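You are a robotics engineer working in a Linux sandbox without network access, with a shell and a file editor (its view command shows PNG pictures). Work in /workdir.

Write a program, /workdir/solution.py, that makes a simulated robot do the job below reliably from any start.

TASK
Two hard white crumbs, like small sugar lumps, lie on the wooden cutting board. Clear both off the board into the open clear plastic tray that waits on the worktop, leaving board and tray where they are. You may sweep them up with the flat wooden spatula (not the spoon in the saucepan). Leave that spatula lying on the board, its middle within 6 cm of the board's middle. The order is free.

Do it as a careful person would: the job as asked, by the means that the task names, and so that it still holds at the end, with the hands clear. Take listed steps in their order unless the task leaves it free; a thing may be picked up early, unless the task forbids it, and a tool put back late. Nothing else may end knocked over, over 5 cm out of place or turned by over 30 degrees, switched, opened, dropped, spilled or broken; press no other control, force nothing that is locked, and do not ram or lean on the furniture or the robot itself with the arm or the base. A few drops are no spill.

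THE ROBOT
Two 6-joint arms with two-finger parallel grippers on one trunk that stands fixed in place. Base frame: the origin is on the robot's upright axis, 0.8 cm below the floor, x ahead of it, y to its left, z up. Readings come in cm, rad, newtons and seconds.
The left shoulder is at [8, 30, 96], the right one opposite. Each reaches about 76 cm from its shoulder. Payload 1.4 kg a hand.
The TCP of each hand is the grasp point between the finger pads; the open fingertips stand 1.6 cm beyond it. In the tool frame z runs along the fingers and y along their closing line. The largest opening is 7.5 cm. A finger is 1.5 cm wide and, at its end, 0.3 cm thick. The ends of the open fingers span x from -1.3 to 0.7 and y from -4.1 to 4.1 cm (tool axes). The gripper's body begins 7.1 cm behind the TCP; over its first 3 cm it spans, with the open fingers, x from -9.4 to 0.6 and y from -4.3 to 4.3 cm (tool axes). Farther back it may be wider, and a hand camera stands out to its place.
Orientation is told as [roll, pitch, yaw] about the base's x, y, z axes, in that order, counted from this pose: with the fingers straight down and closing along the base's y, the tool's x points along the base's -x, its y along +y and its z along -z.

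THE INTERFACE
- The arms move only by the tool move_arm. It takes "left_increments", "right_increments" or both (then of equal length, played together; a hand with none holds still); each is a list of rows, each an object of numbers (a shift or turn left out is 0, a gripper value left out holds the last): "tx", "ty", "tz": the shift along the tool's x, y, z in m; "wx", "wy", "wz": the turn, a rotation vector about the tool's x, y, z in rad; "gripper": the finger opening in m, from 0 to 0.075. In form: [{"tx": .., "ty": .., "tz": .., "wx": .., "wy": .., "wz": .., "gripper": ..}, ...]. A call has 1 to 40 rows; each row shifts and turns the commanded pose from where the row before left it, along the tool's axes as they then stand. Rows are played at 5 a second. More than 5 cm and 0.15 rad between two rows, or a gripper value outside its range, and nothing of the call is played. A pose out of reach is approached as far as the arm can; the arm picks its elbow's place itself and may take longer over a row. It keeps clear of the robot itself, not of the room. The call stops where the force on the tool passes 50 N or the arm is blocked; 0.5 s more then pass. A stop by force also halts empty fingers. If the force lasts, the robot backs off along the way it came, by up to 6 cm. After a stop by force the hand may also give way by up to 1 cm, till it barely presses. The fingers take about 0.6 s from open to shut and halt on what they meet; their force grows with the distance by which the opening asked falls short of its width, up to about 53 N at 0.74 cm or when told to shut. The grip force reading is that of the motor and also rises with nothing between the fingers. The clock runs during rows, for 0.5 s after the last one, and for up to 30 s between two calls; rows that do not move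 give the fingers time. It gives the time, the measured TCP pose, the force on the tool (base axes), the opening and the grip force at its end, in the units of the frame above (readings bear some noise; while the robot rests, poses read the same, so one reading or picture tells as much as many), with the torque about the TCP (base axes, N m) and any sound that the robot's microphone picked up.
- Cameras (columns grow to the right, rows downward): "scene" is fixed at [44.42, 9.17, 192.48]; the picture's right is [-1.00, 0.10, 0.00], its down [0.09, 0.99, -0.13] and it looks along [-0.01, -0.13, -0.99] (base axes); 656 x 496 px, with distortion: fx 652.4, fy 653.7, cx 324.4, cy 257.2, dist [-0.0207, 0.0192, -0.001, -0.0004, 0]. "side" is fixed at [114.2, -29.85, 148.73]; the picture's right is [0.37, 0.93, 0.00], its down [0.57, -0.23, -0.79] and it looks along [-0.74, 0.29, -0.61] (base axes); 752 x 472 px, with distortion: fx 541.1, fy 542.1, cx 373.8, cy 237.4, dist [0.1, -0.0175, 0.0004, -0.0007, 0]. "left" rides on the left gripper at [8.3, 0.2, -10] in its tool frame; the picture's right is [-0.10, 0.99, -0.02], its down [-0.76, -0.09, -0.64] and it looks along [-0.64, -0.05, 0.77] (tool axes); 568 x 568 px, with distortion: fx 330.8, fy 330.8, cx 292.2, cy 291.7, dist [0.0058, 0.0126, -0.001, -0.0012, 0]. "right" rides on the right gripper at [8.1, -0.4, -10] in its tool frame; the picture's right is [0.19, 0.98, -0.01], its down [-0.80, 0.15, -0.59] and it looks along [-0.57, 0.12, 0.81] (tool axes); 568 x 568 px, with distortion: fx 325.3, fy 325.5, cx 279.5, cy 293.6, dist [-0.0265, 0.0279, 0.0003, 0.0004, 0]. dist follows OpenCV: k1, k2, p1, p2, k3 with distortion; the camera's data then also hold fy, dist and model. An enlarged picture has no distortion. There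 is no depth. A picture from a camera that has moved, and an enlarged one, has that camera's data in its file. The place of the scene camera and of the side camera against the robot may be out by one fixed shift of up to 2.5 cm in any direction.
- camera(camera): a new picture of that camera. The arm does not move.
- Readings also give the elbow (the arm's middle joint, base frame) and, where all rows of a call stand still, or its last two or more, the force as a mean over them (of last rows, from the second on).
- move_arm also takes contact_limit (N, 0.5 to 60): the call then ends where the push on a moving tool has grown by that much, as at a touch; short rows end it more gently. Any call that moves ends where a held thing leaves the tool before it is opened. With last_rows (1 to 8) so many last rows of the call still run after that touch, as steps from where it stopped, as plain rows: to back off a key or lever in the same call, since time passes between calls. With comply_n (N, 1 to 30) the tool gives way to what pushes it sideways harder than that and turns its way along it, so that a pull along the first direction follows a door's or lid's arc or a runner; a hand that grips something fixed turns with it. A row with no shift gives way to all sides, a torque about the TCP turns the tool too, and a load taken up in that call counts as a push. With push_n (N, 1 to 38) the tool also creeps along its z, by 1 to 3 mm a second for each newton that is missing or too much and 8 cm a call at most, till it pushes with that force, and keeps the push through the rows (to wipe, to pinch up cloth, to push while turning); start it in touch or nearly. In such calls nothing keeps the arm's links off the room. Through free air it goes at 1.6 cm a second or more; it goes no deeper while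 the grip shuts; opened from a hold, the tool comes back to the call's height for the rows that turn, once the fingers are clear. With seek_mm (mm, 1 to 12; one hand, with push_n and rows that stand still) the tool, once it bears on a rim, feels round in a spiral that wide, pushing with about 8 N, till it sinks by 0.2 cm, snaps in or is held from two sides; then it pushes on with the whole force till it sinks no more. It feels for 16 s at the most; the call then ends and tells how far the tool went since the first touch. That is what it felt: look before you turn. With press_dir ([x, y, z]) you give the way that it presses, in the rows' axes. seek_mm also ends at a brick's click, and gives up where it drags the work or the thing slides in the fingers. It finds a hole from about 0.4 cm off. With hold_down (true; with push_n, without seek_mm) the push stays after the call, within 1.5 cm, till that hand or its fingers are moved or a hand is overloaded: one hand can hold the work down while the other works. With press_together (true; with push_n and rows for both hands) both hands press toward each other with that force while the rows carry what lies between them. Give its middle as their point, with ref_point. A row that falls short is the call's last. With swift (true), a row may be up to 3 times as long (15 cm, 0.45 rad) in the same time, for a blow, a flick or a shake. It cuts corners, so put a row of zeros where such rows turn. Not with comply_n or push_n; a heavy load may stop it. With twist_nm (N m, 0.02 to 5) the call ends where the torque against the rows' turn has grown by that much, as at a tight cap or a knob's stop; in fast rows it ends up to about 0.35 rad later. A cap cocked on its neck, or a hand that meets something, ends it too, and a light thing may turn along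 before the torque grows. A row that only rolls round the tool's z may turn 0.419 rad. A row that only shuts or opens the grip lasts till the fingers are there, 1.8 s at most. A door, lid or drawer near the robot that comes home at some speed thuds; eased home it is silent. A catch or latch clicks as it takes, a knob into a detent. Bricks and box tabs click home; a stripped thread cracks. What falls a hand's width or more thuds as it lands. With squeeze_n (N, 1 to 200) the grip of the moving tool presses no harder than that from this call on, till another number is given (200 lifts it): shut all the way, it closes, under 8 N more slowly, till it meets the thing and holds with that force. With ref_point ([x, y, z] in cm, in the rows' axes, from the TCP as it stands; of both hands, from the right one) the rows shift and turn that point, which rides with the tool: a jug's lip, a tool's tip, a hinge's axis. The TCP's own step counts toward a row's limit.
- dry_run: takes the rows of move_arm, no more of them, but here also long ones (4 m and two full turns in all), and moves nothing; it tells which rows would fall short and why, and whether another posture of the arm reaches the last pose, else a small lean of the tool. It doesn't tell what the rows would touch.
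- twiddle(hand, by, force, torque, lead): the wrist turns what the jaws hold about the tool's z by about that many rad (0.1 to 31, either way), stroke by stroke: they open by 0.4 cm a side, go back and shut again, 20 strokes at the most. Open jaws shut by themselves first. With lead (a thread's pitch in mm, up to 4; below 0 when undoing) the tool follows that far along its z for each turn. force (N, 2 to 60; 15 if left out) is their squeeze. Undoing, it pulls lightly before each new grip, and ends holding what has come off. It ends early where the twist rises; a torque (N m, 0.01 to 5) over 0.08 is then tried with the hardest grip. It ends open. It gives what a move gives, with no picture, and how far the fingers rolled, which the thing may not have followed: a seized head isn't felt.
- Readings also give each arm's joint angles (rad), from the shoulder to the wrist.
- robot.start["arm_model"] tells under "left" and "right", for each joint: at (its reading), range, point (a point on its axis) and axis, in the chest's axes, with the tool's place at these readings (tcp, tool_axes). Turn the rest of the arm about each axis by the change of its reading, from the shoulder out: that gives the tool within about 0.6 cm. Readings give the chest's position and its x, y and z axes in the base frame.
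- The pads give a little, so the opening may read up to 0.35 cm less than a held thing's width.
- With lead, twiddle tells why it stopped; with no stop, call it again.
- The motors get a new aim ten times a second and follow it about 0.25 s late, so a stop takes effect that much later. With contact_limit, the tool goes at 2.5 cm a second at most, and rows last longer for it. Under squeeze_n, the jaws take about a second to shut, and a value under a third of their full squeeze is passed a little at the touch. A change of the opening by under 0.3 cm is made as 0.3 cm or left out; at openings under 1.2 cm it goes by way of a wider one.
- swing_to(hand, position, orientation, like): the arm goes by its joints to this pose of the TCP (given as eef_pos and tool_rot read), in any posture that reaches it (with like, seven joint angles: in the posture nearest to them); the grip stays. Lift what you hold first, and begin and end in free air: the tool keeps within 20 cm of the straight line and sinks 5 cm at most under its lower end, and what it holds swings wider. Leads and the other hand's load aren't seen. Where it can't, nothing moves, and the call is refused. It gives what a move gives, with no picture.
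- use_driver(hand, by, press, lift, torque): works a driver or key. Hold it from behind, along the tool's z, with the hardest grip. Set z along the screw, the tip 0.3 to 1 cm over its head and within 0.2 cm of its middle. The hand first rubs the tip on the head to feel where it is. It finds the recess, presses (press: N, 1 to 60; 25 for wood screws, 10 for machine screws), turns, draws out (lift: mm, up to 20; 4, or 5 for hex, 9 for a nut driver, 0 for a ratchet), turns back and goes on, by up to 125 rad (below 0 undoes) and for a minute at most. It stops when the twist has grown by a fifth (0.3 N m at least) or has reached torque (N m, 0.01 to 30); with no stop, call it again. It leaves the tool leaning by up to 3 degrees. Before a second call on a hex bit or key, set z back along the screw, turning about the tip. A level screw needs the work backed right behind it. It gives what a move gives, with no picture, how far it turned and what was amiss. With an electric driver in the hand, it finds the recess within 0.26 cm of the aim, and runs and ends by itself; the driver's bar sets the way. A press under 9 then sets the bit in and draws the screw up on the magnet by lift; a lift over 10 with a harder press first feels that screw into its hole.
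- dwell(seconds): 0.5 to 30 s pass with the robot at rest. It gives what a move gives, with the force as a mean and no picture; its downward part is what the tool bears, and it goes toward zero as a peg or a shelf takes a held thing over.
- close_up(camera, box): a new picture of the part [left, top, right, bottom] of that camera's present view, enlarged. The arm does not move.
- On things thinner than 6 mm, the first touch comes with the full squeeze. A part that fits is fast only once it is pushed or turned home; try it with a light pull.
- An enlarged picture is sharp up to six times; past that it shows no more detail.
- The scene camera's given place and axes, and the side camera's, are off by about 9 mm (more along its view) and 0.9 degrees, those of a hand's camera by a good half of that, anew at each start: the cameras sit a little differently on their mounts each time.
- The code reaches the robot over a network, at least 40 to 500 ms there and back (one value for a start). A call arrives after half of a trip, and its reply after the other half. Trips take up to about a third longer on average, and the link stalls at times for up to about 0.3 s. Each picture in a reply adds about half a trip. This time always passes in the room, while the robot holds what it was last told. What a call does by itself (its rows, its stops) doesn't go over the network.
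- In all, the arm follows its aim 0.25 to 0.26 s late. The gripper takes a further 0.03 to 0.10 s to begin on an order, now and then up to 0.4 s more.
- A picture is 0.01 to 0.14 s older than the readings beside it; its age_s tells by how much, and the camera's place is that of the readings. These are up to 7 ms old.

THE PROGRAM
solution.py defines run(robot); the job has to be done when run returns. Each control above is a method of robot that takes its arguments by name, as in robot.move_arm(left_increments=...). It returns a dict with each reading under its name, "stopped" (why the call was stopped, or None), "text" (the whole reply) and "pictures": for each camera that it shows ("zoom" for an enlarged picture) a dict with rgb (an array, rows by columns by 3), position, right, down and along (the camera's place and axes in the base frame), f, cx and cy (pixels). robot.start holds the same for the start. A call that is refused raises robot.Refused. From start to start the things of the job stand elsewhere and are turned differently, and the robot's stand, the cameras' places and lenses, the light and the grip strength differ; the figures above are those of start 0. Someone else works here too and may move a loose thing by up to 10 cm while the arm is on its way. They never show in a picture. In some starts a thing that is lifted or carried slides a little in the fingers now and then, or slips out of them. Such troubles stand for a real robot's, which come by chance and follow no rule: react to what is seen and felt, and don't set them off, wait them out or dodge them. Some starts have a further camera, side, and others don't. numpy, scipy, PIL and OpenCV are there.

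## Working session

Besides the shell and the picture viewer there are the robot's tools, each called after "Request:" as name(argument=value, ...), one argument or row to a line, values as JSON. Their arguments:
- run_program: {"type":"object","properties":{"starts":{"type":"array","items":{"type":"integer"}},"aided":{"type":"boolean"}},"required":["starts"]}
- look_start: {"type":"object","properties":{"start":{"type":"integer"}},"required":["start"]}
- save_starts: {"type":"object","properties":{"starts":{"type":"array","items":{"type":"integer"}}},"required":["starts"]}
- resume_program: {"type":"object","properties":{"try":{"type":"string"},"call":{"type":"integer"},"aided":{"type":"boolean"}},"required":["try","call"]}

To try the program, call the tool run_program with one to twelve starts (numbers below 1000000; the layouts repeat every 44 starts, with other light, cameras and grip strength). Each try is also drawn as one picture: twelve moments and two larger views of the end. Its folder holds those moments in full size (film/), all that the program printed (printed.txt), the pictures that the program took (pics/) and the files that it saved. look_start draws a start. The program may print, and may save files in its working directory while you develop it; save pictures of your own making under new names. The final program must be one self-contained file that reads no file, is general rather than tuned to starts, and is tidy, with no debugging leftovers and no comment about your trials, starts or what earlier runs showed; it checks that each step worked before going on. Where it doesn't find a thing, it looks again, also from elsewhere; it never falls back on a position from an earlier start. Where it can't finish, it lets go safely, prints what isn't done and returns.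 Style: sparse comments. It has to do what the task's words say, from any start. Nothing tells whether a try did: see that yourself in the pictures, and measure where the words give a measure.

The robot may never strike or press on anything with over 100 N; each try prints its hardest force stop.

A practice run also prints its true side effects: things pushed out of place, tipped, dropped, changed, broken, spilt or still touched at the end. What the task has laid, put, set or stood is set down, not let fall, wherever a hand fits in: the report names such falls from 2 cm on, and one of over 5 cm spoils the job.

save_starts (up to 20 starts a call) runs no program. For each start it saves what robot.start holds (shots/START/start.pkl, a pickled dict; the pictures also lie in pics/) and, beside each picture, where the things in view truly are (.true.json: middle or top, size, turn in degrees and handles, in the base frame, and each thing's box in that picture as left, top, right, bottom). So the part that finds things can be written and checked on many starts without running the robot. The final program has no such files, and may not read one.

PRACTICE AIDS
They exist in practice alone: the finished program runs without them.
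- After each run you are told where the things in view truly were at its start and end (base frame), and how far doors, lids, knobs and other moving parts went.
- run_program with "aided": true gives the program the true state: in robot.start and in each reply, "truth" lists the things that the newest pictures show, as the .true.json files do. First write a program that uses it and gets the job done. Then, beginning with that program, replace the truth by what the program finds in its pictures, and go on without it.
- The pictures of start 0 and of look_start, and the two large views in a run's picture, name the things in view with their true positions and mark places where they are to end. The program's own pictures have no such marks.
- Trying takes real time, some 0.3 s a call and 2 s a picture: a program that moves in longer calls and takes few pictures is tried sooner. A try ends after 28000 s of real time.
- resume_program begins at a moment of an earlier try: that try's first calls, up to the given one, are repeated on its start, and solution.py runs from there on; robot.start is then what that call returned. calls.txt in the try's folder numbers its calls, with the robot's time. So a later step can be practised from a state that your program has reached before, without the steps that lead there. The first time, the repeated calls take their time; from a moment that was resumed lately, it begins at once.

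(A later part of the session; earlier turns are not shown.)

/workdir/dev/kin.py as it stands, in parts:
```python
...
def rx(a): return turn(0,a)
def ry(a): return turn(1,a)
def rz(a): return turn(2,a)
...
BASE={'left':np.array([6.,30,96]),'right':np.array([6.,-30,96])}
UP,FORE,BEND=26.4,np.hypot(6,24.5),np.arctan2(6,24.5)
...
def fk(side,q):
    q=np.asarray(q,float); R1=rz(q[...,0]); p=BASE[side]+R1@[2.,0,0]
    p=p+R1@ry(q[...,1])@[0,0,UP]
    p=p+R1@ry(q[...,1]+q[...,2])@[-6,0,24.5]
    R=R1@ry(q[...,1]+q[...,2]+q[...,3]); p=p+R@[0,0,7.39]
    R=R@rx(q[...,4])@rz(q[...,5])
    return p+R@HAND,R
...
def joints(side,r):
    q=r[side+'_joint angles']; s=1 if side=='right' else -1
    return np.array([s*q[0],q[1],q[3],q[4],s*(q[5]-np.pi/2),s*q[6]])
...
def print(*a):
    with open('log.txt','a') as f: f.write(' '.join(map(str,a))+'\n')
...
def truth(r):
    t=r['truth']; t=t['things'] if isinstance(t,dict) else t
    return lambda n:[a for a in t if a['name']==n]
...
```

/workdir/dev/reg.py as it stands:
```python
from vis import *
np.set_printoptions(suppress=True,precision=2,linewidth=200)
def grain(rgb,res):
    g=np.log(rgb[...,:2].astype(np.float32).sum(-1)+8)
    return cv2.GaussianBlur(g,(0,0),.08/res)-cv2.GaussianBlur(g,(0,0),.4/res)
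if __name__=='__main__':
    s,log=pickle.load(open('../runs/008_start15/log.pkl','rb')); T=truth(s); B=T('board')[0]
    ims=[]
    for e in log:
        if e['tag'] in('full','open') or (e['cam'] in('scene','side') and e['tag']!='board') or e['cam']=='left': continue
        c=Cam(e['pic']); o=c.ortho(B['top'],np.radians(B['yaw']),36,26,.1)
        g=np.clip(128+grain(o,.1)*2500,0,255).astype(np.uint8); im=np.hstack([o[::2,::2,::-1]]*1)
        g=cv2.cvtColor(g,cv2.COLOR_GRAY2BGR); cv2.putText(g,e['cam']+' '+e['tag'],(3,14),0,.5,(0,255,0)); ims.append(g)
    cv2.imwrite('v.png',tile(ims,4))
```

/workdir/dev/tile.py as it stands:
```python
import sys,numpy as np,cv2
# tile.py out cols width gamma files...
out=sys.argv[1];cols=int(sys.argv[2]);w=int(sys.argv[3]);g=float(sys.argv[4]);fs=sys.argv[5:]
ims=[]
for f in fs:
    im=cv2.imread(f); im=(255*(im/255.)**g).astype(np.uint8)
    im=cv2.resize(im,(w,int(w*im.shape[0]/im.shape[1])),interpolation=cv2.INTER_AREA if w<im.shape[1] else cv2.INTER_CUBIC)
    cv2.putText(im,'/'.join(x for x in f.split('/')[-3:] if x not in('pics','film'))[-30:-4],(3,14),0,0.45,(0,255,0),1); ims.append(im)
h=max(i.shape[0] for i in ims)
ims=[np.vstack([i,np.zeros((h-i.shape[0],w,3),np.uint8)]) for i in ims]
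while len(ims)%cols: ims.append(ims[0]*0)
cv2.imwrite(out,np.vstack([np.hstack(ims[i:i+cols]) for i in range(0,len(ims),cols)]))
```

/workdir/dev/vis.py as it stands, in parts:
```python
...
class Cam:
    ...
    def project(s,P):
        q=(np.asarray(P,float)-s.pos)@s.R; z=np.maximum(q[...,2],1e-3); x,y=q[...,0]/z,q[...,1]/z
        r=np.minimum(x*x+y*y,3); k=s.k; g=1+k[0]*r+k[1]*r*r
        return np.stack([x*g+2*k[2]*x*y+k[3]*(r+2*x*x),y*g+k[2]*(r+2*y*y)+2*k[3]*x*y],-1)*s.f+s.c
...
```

View /workdir/dev/v.png

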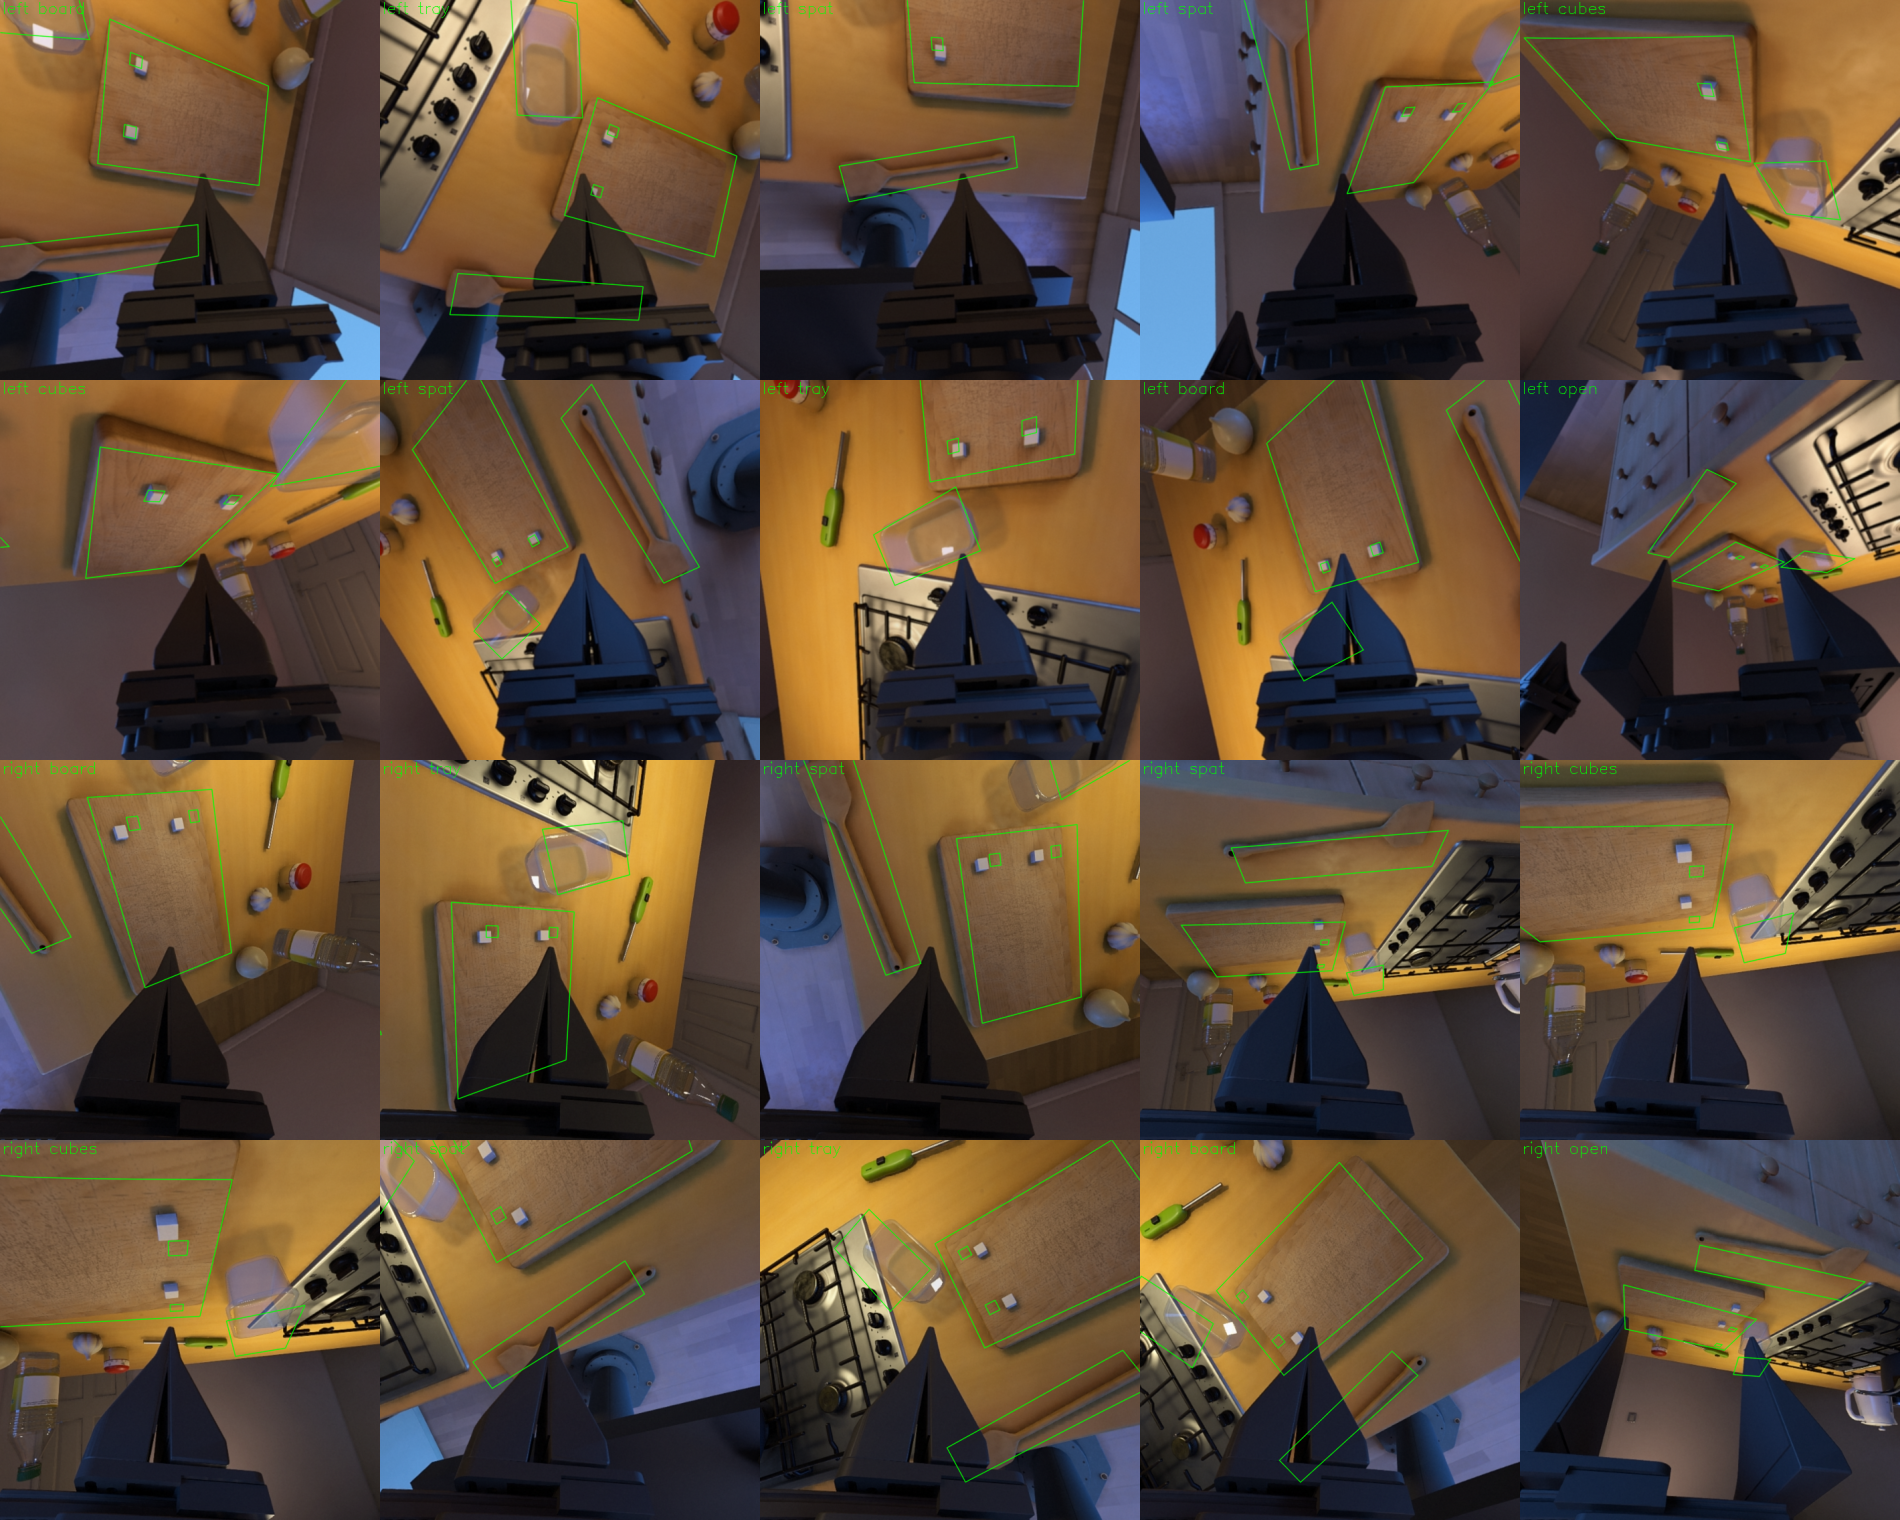

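```bash
cd /workdir/dev; cat > ba.py <<'E'
from vis import *
from reg import grain
from scipy.optimize import least_squares
import copy
np.set_printoptions(suppress=True,precision=2,linewidth=200)
def grid(c,yaw,w,h,res):
    x,y=np.meshgrid(np.arange(-w/2,w/2,res),np.arange(-h/2,h/2,res))
    return np.stack([x,y,0*x],-1)@rz(yaw).T+c
def samp(cam,P):
    uv=cam.project(P).astype(np.float32); return cv2.remap(cam.rgb,uv[...,0],uv[...,1],cv2.INTER_CUBIC)
def moved(cam,x):
    c=copy.copy(cam); c.pos=cam.pos+x[:3]; c.R=Rot.from_rotvec(x[3:]).as_matrix()@cam.R; return c
def match(ref,cam,c,yaw,size,search,res=.1,pw=22):
    m=int(search/res); G=grid(c,yaw,size[0]+2*search,size[1]+2*search,res)
    A=np.clip(grain(samp(ref,G),res),-.04,.04); B=np.clip(grain(samp(cam,G),res),-.04,.04); out=[]
    for i in range(m+pw,A.shape[0]-m-pw,18):
        for j in range(m+pw,A.shape[1]-m-pw,18):
            t=A[i-pw:i+pw+1,j-pw:j+pw+1]; s=cv2.matchTemplate(B[i-pw-m:i+pw+m+1,j-pw-m:j+pw+m+1],t,cv2.TM_CCOEFF_NORMED)
            a,b=np.unravel_index(s.argmax(),s.shape)
            if 0<a<2*m and 0<b<2*m:
                f=lambda l,c,r:(l-r)/(2*(l-2*c+r)-1e-9)
                d=np.array([b-m+f(*s[a,b-1:b+2]),a-m+f(*s[a-1:a+2,b]),0])*res
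                out.append([*G[i,j],*(G[i,j]+rz(yaw)@d),s[a,b]])
    return np.array(out).reshape(-1,7)
def locate(ref,cam,c,yaw,size):
    cur=cam
    for search in (6,1,.4):
        M=match(ref,cur,c,yaw,size,search); M=M[M[:,6]>.25]
        if len(M)<6: return None
        H,inl=cv2.estimateAffine2D(M[:,:2].copy(),M[:,3:5].copy(),ransacReprojThreshold=.5 if search>2 else .15); M=M[inl.ravel()>0]
        if len(M)<6: return None
        uv=cur.project(M[:,3:6])
        r=least_squares(lambda x:np.r_[((moved(cam,x).project(M[:,:3])-uv)/.3).ravel(),x[:3]/1.5,x[3:]/.05],np.zeros(6),loss='soft_l1')
        cur=moved(cam,r.x)
    return cur,r.x,M[:,:3],uv,np.median(M[:,6]),np.std(r.fun[:-6])*.3
if __name__=='__main__':
  for n in (0,9,10,15):
    s,log=pickle.load(open('../runs/008_start%d/log.pkl'%n,'rb')); T=truth(s); B=T('board')[0]
    c=np.array(B['top']); yaw=np.radians(B['yaw'])
    refs=[Cam(e['pic']) for e in log if e['tag']=='board' and e['cam'] in('scene','side')]
    ref=max(refs,key=lambda k:(k.pos[2]-c[2])/np.linalg.norm(k.pos-c)**2); res=[]
    for e in log:
        if e['cam'] in('scene','side') or e['tag']=='end': continue
        t=time.time(); o=locate(ref,Cam(e['pic']),c,yaw,B['size'])
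        if o is None: print(n,e['cam'],e['tag'],None); continue
        print(n,e['cam'],e['tag'],len(o[2]),'ncc %.2f rms %.2f'%o[4:],o[1][:3],np.degrees(o[1][3:]),'%.1fs'%(time.time()-t))
        res.append((e,o))
    pickle.dump((ref,res),open(f'/tmp/ba{n}.pkl','wb'))
E
python3 ba.py
```

```text
0 left board 117 ncc 0.82 rms 0.27 [-2.77  1.49  1.08] [-2.9  -1.33  3.35] 0.2s
0 left tray 112 ncc 0.82 rms 0.17 [-3.18  1.    1.31] [-2.7  -2.68  3.09] 0.2s
0 left spat 82 ncc 0.82 rms 0.23 [-2.65  1.2   1.56] [-2.45 -1.42  3.57] 0.2s
0 left spat 115 ncc 0.60 rms 0.17 [-3.59  0.57  0.52] [-0.74 -0.47  3.69] 0.2s
0 left cubes 116 ncc 0.76 rms 0.21 [-2.96 -0.62  0.96] [-1.18  0.62  3.32] 0.2s
0 left cubes 117 ncc 0.64 rms 0.21 [-3.27  0.35  0.24] [-1.29  0.33  3.9 ] 0.2s
0 left spat 114 ncc 0.82 rms 0.22 [-1.74 -0.19  1.85] [-1.44  0.55  3.35] 0.2s
0 left tray 36 ncc 0.62 rms 0.14 [-1.63  0.96  1.76] [-2.79  0.25  3.06] 0.2s
0 left board 104 ncc 0.84 rms 0.29 [-1.7   0.14  1.82] [-1.92  1.2   2.98] 0.2s
0 left open 77 ncc 0.35 rms 0.14 [-3.86  0.17  0.52] [-1.05 -0.16  3.9 ] 0.2s
0 right board 116 ncc 0.87 rms 0.33 [-2.34  0.19  2.35] [ 0.57 -3.39 -1.04] 0.2s
0 right tray 47 ncc 0.78 rms 0.22 [-3.29  0.79  1.06] [ 0.39 -4.36 -0.98] 0.2s
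0 right spat 120 ncc 0.87 rms 0.30 [-2.58  0.06  1.78] [ 0.25 -3.5  -1.27] 0.2s
0 right spat 109 ncc 0.69 rms 0.12 [-2.81  0.63  0.68] [ 2.58 -3.77 -1.78] 0.2s
0 right cubes 103 ncc 0.88 rms 0.19 [-2.34  0.74  0.49] [ 2.34 -3.77 -1.33] 0.2s
0 right cubes 88 ncc 0.88 rms 0.21 [-1.38  0.54 -0.  ] [ 2.57 -3.4  -1.72] 0.2s
0 right spat 52 ncc 0.70 rms 0.28 [-3.47  0.3   1.35] [ 3.53 -3.4  -1.3 ] 0.2s
0 right tray 106 ncc 0.91 rms 0.29 [-3.39  0.3   0.84] [ 4.08 -3.2  -0.7 ] 0.2s
0 right board 118 ncc 0.89 rms 0.32 [-2.5  -0.02  1.83] [ 3.09 -3.4  -0.78] 0.2s
0 right open None
9 left board 125 ncc 0.77 rms 0.41 [ 3.12  0.63 -0.39] [ 2.25  2.26 -1.2 ] 0.2s
9 left tray 127 ncc 0.71 rms 0.29 [ 3.96  1.32 -0.14] [ 1.39  2.26 -1.89] 0.2s
9 left spat 110 ncc 0.78 rms 0.33 [ 2.3   1.02 -0.82] [ 2.3   1.42 -0.89] 0.2s
9 left spat 88 ncc 0.42 rms 0.26 [2.67 2.44 0.27] [ 2.05  2.2  -0.26] 0.2s
9 left cubes 119 ncc 0.56 rms 0.33 [3.07 2.34 0.54] [ 1.39  2.72 -0.36] 0.2s
9 left cubes 113 ncc 0.69 rms 0.52 [3.12 2.57 0.12] [ 1.27  3.22 -0.53] 0.2s
9 left spat 123 ncc 0.74 rms 0.33 [2.98 2.2  0.16] [ 0.84  3.85 -1.18] 0.2s
9 left tray 48 ncc 0.68 rms 0.19 [3.74 2.05 0.19] [ 0.62  4.04 -1.38] 0.2s
9 left board 117 ncc 0.76 rms 0.56 [ 3.25  1.93 -0.27] [ 1.87  3.92 -1.21] 0.2s
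9 left open None
9 right board 118 ncc 0.84 rms 0.46 [1.46 1.73 0.6 ] [ 1.89  0.25 -3.37] 0.2s
9 right tray 28 ncc 0.48 rms 0.18 [1.91 2.22 1.27] [ 2.18  1.74 -3.4 ] 0.2s
9 right spat 102 ncc 0.85 rms 0.30 [1.65 1.87 0.28] [ 0.72  0.76 -3.33] 0.2s
9 right spat 136 ncc 0.76 rms 0.37 [ 0.31  1.57 -0.17] [ 0.11  0.15 -4.37] 0.2s
9 right cubes 69 ncc 0.85 rms 0.26 [ 0.75  1.78 -0.48] [ 0.71  0.06 -4.31] 0.2s
9 right cubes 104 ncc 0.83 rms 0.47 [ 0.91  2.39 -0.13] [ 0.7   1.25 -3.57] 0.2s
9 right spat 60 ncc 0.73 rms 0.28 [0.81 0.55 0.65] [ 1.8  -2.52 -3.53] 0.2s
9 right tray 35 ncc 0.70 rms 0.28 [ 0.58  0.67 -0.28] [ 1.95 -1.78 -3.8 ] 0.2s
9 right board 107 ncc 0.83 rms 0.76 [0.13 1.4  0.47] [ 0.68 -2.31 -4.19] 0.2s
9 right open 114 ncc 0.45 rms 0.19 [ 0.41  2.43 -0.07] [-0.48 -0.03 -3.97] 0.2s
10 left board 98 ncc 0.84 rms 0.22 [ 2.84 -1.41 -2.15] [2.35 1.66 1.14] 0.2s
10 left tray 101 ncc 0.82 rms 0.17 [ 2.51 -1.22 -1.87] [2.03 1.8  1.17] 0.2s
10 left spat 68 ncc 0.82 rms 0.24 [ 2.25 -0.85 -2.03] [2.53 1.24 1.35] 0.2s
10 left spat 49 ncc 0.68 rms 0.13 [ 2.89 -1.78 -0.03] [2.75 2.25 1.56] 0.2s
10 left cubes 84 ncc 0.83 rms 0.33 [ 3.86 -1.08 -0.17] [2.27 3.36 1.62] 0.2s
10 left cubes 104 ncc 0.74 rms 0.13 [ 3.16 -1.58 -0.33] [2.08 2.89 1.91] 0.2s
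10 left spat 69 ncc 0.86 rms 0.30 [ 3.66 -0.15 -1.62] [1.77 3.87 1.2 ] 0.2s
10 left tray 25 ncc 0.80 rms 0.48 [ 5.39  1.71 -1.12] [-1.4   6.92  0.7 ] 0.2s
10 left board 87 ncc 0.86 rms 0.24 [ 4.36 -0.24 -1.51] [2.31 3.82 1.24] 0.2s
10 left open 85 ncc 0.40 rms 0.16 [ 2.67 -1.6  -0.02] [2.43 2.21 1.86] 0.2s
10 right board 91 ncc 0.85 rms 0.16 [ 2.67 -1.95  1.87] [0.36 0.96 3.34] 0.2s
10 right tray 55 ncc 0.75 rms 0.34 [ 1.28 -1.64  1.02] [-0.91 -0.82  3.21] 0.2s
10 right spat 79 ncc 0.84 rms 0.14 [ 1.84 -1.72  1.61] [0.09 0.32 3.3 ] 0.2s
10 right spat 93 ncc 0.73 rms 0.11 [ 2.14 -2.57  1.55] [-0.43  1.55  3.23] 0.2s
10 right cubes 82 ncc 0.87 rms 0.39 [ 2.12 -2.61  1.23] [-0.78  1.31  3.72] 0.2s
10 right cubes 48 ncc 0.79 rms 0.37 [ 2.54 -2.93  1.15] [-0.47  1.51  3.51] 0.2s
10 right spat 44 ncc 0.77 rms 0.38 [ 1.04 -0.19 -0.19] [-2.52 -0.16  2.93] 0.2s
10 right tray 81 ncc 0.87 rms 0.33 [ 2.62 -0.5   0.5 ] [-1.99  1.95  3.74] 0.2s
10 right board 92 ncc 0.86 rms 0.21 [ 3.67 -1.23  0.95] [-0.43  3.26  3.71] 0.2s
10 right open 90 ncc 0.60 rms 0.12 [ 1.7  -2.66  1.62] [-0.35  1.04  3.61] 0.2s
15 left board 75 ncc 0.80 rms 0.62 [ 3.13 -3.82  0.73] [ 4.2   8.31 -5.73] 0.2s
15 left tray 82 ncc 0.75 rms 0.32 [ 1.76 -2.82 -2.72] [ 0.26  4.33 -6.49] 0.2s
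15 left spat 53 ncc 0.81 rms 0.37 [ 1.31 -4.87  0.97] [ 5.87  6.31 -5.41] 0.2s
15 left spat 89 ncc 0.68 rms 0.37 [ 0.37 -0.73  1.52] [ 2.77  2.71 -6.73] 0.2s
15 left cubes 90 ncc 0.72 rms 0.42 [ 1.76 -1.53 -0.08] [ 1.79  3.4  -7.14] 0.2s
15 left cubes 82 ncc 0.71 rms 0.43 [ 1.49 -2.26 -0.52] [ 1.93  2.53 -6.87] 0.2s
15 left spat 86 ncc 0.77 rms 0.35 [-0.86 -2.61  0.55] [ 3.95  3.47 -4.75] 0.2s
15 left tray 54 ncc 0.74 rms 0.40 [ 1.25 -0.56 -2.68] [-1.59  4.46 -6.2 ] 0.1s
15 left board 67 ncc 0.81 rms 0.52 [ 1.06 -2.62  0.26] [ 3.03  5.44 -5.18] 0.1s
15 left open 9 ncc 0.40 rms 0.15 [ 3.08 -2.97  3.86] [ 4.67  2.36 -3.52] 0.1s
15 right board 72 ncc 0.81 rms 0.53 [ 0.13 -5.06  3.29] [3.55 4.83 0.75] 0.2s
15 right tray 57 ncc 0.76 rms 0.37 [-0.15 -2.72  2.52] [ 0.07  4.32 -0.72] 0.2s
15 right spat 66 ncc 0.84 rms 0.32 [-1.41 -4.83  2.56] [3.38 2.15 0.85] 0.2s
15 right spat 69 ncc 0.64 rms 0.24 [-2.7  -4.01  2.37] [1.54 1.71 0.42] 0.2s
15 right cubes 79 ncc 0.82 rms 0.61 [-2.41 -4.15  1.47] [0.84 1.59 0.47] 0.2s
15 right cubes 68 ncc 0.80 rms 0.59 [-2.32 -3.96  1.07] [0.73 1.47 0.76] 0.2s
15 right spat 53 ncc 0.76 rms 0.34 [ 0.61 -5.18  1.89] [4.19 4.87 0.87] 0.2s
15 right tray 58 ncc 0.80 rms 0.70 [ 1.12 -3.8   2.23] [1.63 5.61 0.37] 0.2s
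15 right board 67 ncc 0.82 rms 0.46 [ 0.62 -5.21  1.51] [4.33 4.9  1.22] 0.2s
15 right open 71 ncc 0.53 rms 0.14 [-2.81 -4.54  1.56] [1.64 0.69 1.31] 0.1s
```

```bash
cd /workdir/dev; cat > ba2.py <<'E'
from ba import *
def hit(cam,uv,z):
    d=cam.ray(uv); return cam.pos+d*((z-cam.pos[2])/d[:,2])[:,None]
def frames(side,q):
    R1=rz(q[0]); p1=BASE[side]; p2=p1+R1@[2.,0,0]; p3=p2+R1@ry(q[1])@[0,0,UP]; p4=p3+R1@ry(q[1]+q[2])@[-6,0,24.5]
    R=R1@ry(q[1]+q[2]+q[3]); p5=p4+R@[0,0,7.39]; R5=R@rx(q[4]); R6=R5@rz(q[5])
    return np.array([p1,p2,p3,p4,p5,p5]),np.array([[0,0,1],R1[:,1],R1[:,1],R1[:,1],R[:,0],R5[:,2]]),p5+R6@[1,0,7]
def grav(side,q):
    P,A,h=frames(side,q); ms=[((P[1]+P[2])/2,1.4,1),((P[2]+P[3])/2,1.,2),((P[3]+P[4])/2,.5,3),(h,1.1,5)]
    return np.array([sum(np.cross(c-P[j],[0,0,-m*.0981])@A[j] for c,m,k in ms if j<=k) for j in range(6)])
def model(e,x,z):
    side=e['cam']; q=e['q']; p0,R0=fk(side,q); p,R=fk(side,q+x[:6]+x[12:18]*e['g']+z[:6]); c=copy.copy(e['c'])
    c.pos=p+R@(R0.T@(c.pos-p0)+x[6:9]); c.R=R@Rot.from_rotvec(x[9:12]).as_matrix()@R0.T@c.R
    Rb=Rot.from_rotvec(x[21:24]).as_matrix(); c.pos=BASE[side]+x[18:21]+Rb@(c.pos-BASE[side]); c.R=Rb@c.R
    return c
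D=np.radians
def cube_uv(cam,c):
    uv=cam.project(c); r=int(2.0*cam.f[0]/((c-cam.pos)@cam.R[:,2])); u,v=np.round(uv).astype(int)
    if min(u,v)<r or max(u,v)>567-r: return None
    b=cam.rgb[v-r:v+r+1,u-r:u+r+1,2].astype(float); m=b>np.median(b)*1.35
    if m.mean()<.1 or m.mean()>.4: return None
    y,x=np.nonzero(m); return np.array([x.mean()+u-r,y.mean()+v-r])
if __name__=='__main__':
 for n in (0,9,10,15):
    ref,res=pickle.load(open(f'/tmp/ba{n}.pkl','rb')); res=[(e,o) for e,o in res if len(o[2])>20]
    T=truth(pickle.load(open('../runs/008_start%d/log.pkl'%n,'rb'))[0]); zb=T('board')[0]['top'][2]
    for e,o in res:
        e['c']=Cam(e['pic']); e['q']=joints(e['cam'],e['read']); e['g']=grav(e['cam'],e['q']); e['ruv']=ref.project(o[2])[::3]; e['uv']=o[3][::3]
    for name,sag,base,nz in [('off',0,0,0),('sag',1,0,0),('base',0,1,0),('sag+base',1,1,0),('sag+noise',1,0,1),('all',1,1,1)]:
        sd=np.r_[[D(2)]*6,[.4]*3,[D(.5)]*3,np.array([0,.1,.1,.5,.5,.5])*D(1)*sag,[.3*base]*3,[D(.5)*base]*3]
        N=len(res)*nz
        def f(y):
            r=moved(ref,y[:6]*np.r_[[1.5]*3,[D(.9)]*3]); out=[y]
            for i,(e,o) in enumerate(res):
                k=7+24*(e['cam']=='right'); c=model(e,y[k:k+24]*sd,y[55+6*i:61+6*i]*D(.2) if nz else np.zeros(6))
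                out.append((c.project(hit(r,e['ruv'],zb+3*y[6]))-e['uv']).ravel()/(.3 if nz else 3))
            return np.concatenate(out)
        r=least_squares(f,np.zeros(55+6*N),max_nfev=6); y=r.x
        print(n,name,'rms px %.2f'%(np.std(r.fun[len(y):])*(.3 if nz else 3)),'dz %.2f'%(3*y[6]),'ref',y[:3]*1.5,y[3:6]*.9)
        if nz:
            for k in (7,31): x=y[k:k+24]*sd; print('   q',np.degrees(x[:6]),'cam',x[6:9],np.degrees(x[9:12]),'sag',np.degrees(x[13:18]),'base',x[18:21],np.degrees(x[21:]))
            print('   noise',y[55:].reshape(-1,6).std(0)*.2)
E
time python3 ba2.py
```

```text
0 off rms px 0.82 dz -0.17 ref [ 0.24  3.71 -0.95] [-0.89 -0.55  1.03]
0 sag rms px 0.73 dz 0.11 ref [ 0.02  3.56 -0.7 ] [-0.97 -0.54  0.97]
0 base rms px 0.80 dz -0.07 ref [ 0.26  2.73 -0.9 ] [-0.82 -0.44  0.59]
0 sag+base rms px 0.72 dz 0.30 ref [-0.06  2.65 -0.68] [-0.91 -0.41  0.53]
0 sag+noise rms px 0.13 dz 0.56 ref [ 0.1   3.63 -1.04] [-0.86 -0.21  0.91]
   q [ 0.89  0.46 -1.03 -0.16 -0.75 -3.25] cam [ 0.47 -0.17 -0.86] [-0.4   0.4  -0.14] sag [-0.03  0.01  0.41 -0.19 -0.12] base [-0.  0. -0.] [-0.  0.  0.]
   q [ 1.26 -1.35 -0.64 -3.32 -0.18  2.07] cam [-0.2  -0.11  0.12] [ 0.08 -0.3   0.17] sag [ 0.11 -0.01 -0.02 -0.2   0.02] base [-0. -0. -0.] [ 0. -0.  0.]
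   noise [0.18 0.15 0.09 0.11 0.12 0.09]
0 all rms px 0.12 dz 0.77 ref [-0.32  2.5  -0.86] [-0.86 -0.18  0.29]
   q [ 0.32  0.51 -0.7  -0.3  -0.58 -3.28] cam [ 0.47 -0.17 -0.87] [-0.39  0.38 -0.15] sag [-0.02  0.02  0.4  -0.11 -0.08] base [0.23 0.01 0.2 ] [-0.03 -0.37  0.02]
   q [ 0.57 -0.87 -1.29 -2.62 -0.66  2.3 ] cam [-0.21 -0.13  0.05] [ 0.04 -0.33  0.19] sag [ 0.1  -0.01 -0.   -0.09  0.02] base [-0.22 -0.11 -0.17] [-0.36 -0.65  0.04]
   noise [0.17 0.14 0.08 0.1  0.11 0.08]
9 off rms px 0.83 dz 0.23 ref [-2.6   0.66 -1.9 ] [1.04 0.15 1.43]
9 sag rms px 0.72 dz 0.21 ref [-2.63  0.42 -1.86] [1.02 0.15 1.41]
9 base rms px 0.81 dz 0.24 ref [-2.48  0.1  -1.79] [0.95 0.22 1.23]
9 sag+base rms px 0.68 dz 0.27 ref [-2.61 -0.04 -1.67] [0.9  0.21 1.21]
9 sag+noise rms px 0.16 dz 0.17 ref [-2.4   1.39 -2.07] [0.87 0.18 1.53]
   q [ 0.57  0.56  0.19  1.94  0.46 -0.54] cam [-0.84  0.21  0.6 ] [-0.76  0.17 -0.13] sag [-0.03 -0.02  0.25 -0.16 -0.04] base [ 0. -0. -0.] [0. 0. 0.]
   q [ 1.24 -0.07 -0.05  0.29  2.05  2.74] cam [ 0.49 -0.05 -0.63] [0.25 0.25 0.17] sag [ 0.    0.01  0.43 -0.24 -0.02] base [ 0.  0. -0.] [ 0. -0. -0.]
   noise [0.11 0.08 0.06 0.07 0.11 0.08]
9 all rms px 0.16 dz 0.17 ref [-2.47  0.73 -1.97] [0.86 0.18 1.35]
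   q [ 0.41  0.81  0.46  1.74  0.97 -0.88] cam [-0.81  0.23  0.68] [-0.71  0.07 -0.15] sag [ 0.   -0.01  0.28  0.03  0.05] base [0.17 0.13 0.13] [ 0.32 -0.9   0.03]
   q [ 1.02 -0.13 -0.15  0.52  2.1   2.74] cam [ 0.51 -0.05 -0.67] [0.25 0.25 0.17] sag [ 0.01  0.01  0.35 -0.19  0.  ] base [-0.07 -0.16 -0.05] [ 0.09 -0.08  0.06]
   noise [0.09 0.04 0.03 0.05 0.08 0.06]
10 off rms px 0.84 dz -0.24 ref [-1.65  0.75 -0.9 ] [ 0.32  0.87 -0.09]
10 sag rms px 0.81 dz 0.04 ref [-1.89  0.84 -0.71] [0.28 0.85 0.03]
10 base rms px 0.82 dz -0.09 ref [-1.76  0.6  -0.6 ] [ 0.41  0.69 -0.22]
10 sag+base rms px 0.79 dz 0.17 ref [-1.92  0.67 -0.54] [ 0.36  0.7  -0.11]
10 sag+noise rms px 0.27 dz 0.05 ref [-2.06  0.58 -1.04] [0.29 0.39 0.11]
   q [ 1.1  -0.35  1.26  2.69 -0.01 -0.59] cam [-1.32 -0.11  0.66] [-0.55 -0.03 -0.02] sag [ 0.04 -0.    0.09 -0.29 -0.03] base [0. 0. 0.] [-0. -0.  0.]
   q [ 0.12  0.82 -0.87  1.75 -1.84 -3.16] cam [ 0.08 -0.11 -0.75] [ 0.03 -0.33 -0.16] sag [-0.   -0.03  0.1  -0.05  0.04] base [-0. -0. -0.] [ 0. -0. -0.]
   noise [0.11 0.09 0.07 0.07 0.1  0.11]
10 all rms px 0.27 dz 0.26 ref [-2.08  0.61 -0.84] [ 0.29  0.37 -0.02]
   q [ 0.94  0.07  1.15  2.92  0.25 -0.68] cam [-1.31 -0.12  0.58] [-0.55 -0.08 -0.03] sag [ 0.04  0.    0.09 -0.15  0.01] base [ 0.13  0.06 -0.04] [-0.14 -0.65  0.06]
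   q [-0.    1.1  -0.98  1.84 -2.27 -3.  ] cam [ 0.08 -0.12 -0.79] [ 0.   -0.31 -0.14] sag [-0.01 -0.02  0.15  0.07  0.03] base [-0.05 -0.08  0.07] [-0.42 -0.48 -0.  ]
   noise [0.1  0.06 0.06 0.07 0.08 0.09]
15 off rms px 0.92 dz -0.12 ref [-0.16  3.48 -1.25] [0.92 0.96 0.9 ]
15 sag rms px 0.84 dz 0.17 ref [-0.26  2.95 -0.94] [0.89 0.93 0.68]
15 base rms px 0.92 dz -0.00 ref [ 0.07  2.69 -1.17] [0.94 0.99 0.53]
15 sag+base rms px 0.83 dz 0.29 ref [-0.16  2.27 -0.9 ] [0.9  0.97 0.36]
15 sag+noise rms px 0.27 dz -0.13 ref [-1.77  3.33 -1.92] [0.68 0.92 1.02]
   q [ 0.13  0.64 -0.25  2.89 -0.2   3.97] cam [-0.6   0.25  0.88] [ 0.31 -0.65  0.14] sag [ 0.06 -0.02 -0.2   0.05 -0.03] base [ 0. -0. -0.] [-0.  0. -0.]
   q [ 0.19 -1.01  2.99 -2.41 -2.18 -0.98] cam [ 0.17 -0.08 -0.85] [ 0.53 -0.43 -0.03] sag [-0.02  0.07  0.3  -0.45  0.04] base [ 0.  0. -0.] [ 0. -0. -0.]
   noise [0.14 0.1  0.08 0.15 0.18 0.24]
15 all rms px 0.26 dz -0.31 ref [-1.35  2.61 -2.06] [0.67 0.91 0.69]
   q [-0.34  1.27 -0.36  2.9  -0.51  3.96] cam [-0.58  0.26  0.92] [ 0.29 -0.66  0.14] sag [ 0.05 -0.03 -0.21  0.2  -0.04] base [ 0.31 -0.05 -0.09] [-0.51 -0.2  -0.02]
   q [-0.2  -0.67  3.13 -2.73 -1.91 -1.22] cam [ 0.18 -0.08 -0.67] [ 0.54 -0.44 -0.05] sag [-0.01  0.07  0.35 -0.36  0.1 ] base [-0.26 -0.05  0.18] [ 0.48  0.01 -0.01]
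   noise [0.14 0.1  0.08 0.15 0.17 0.24]
real	0m36.905s
user	0m48.977s
sys	0m0.136s
```

```bash
cd /workdir/dev; python3 tile.py v.png 6 330 0.8 $(for i in $(seq 0 43) 53 61 90 141; do echo ../shots/$i/pics/*scene.png; done)
```

```text
(no output)
```

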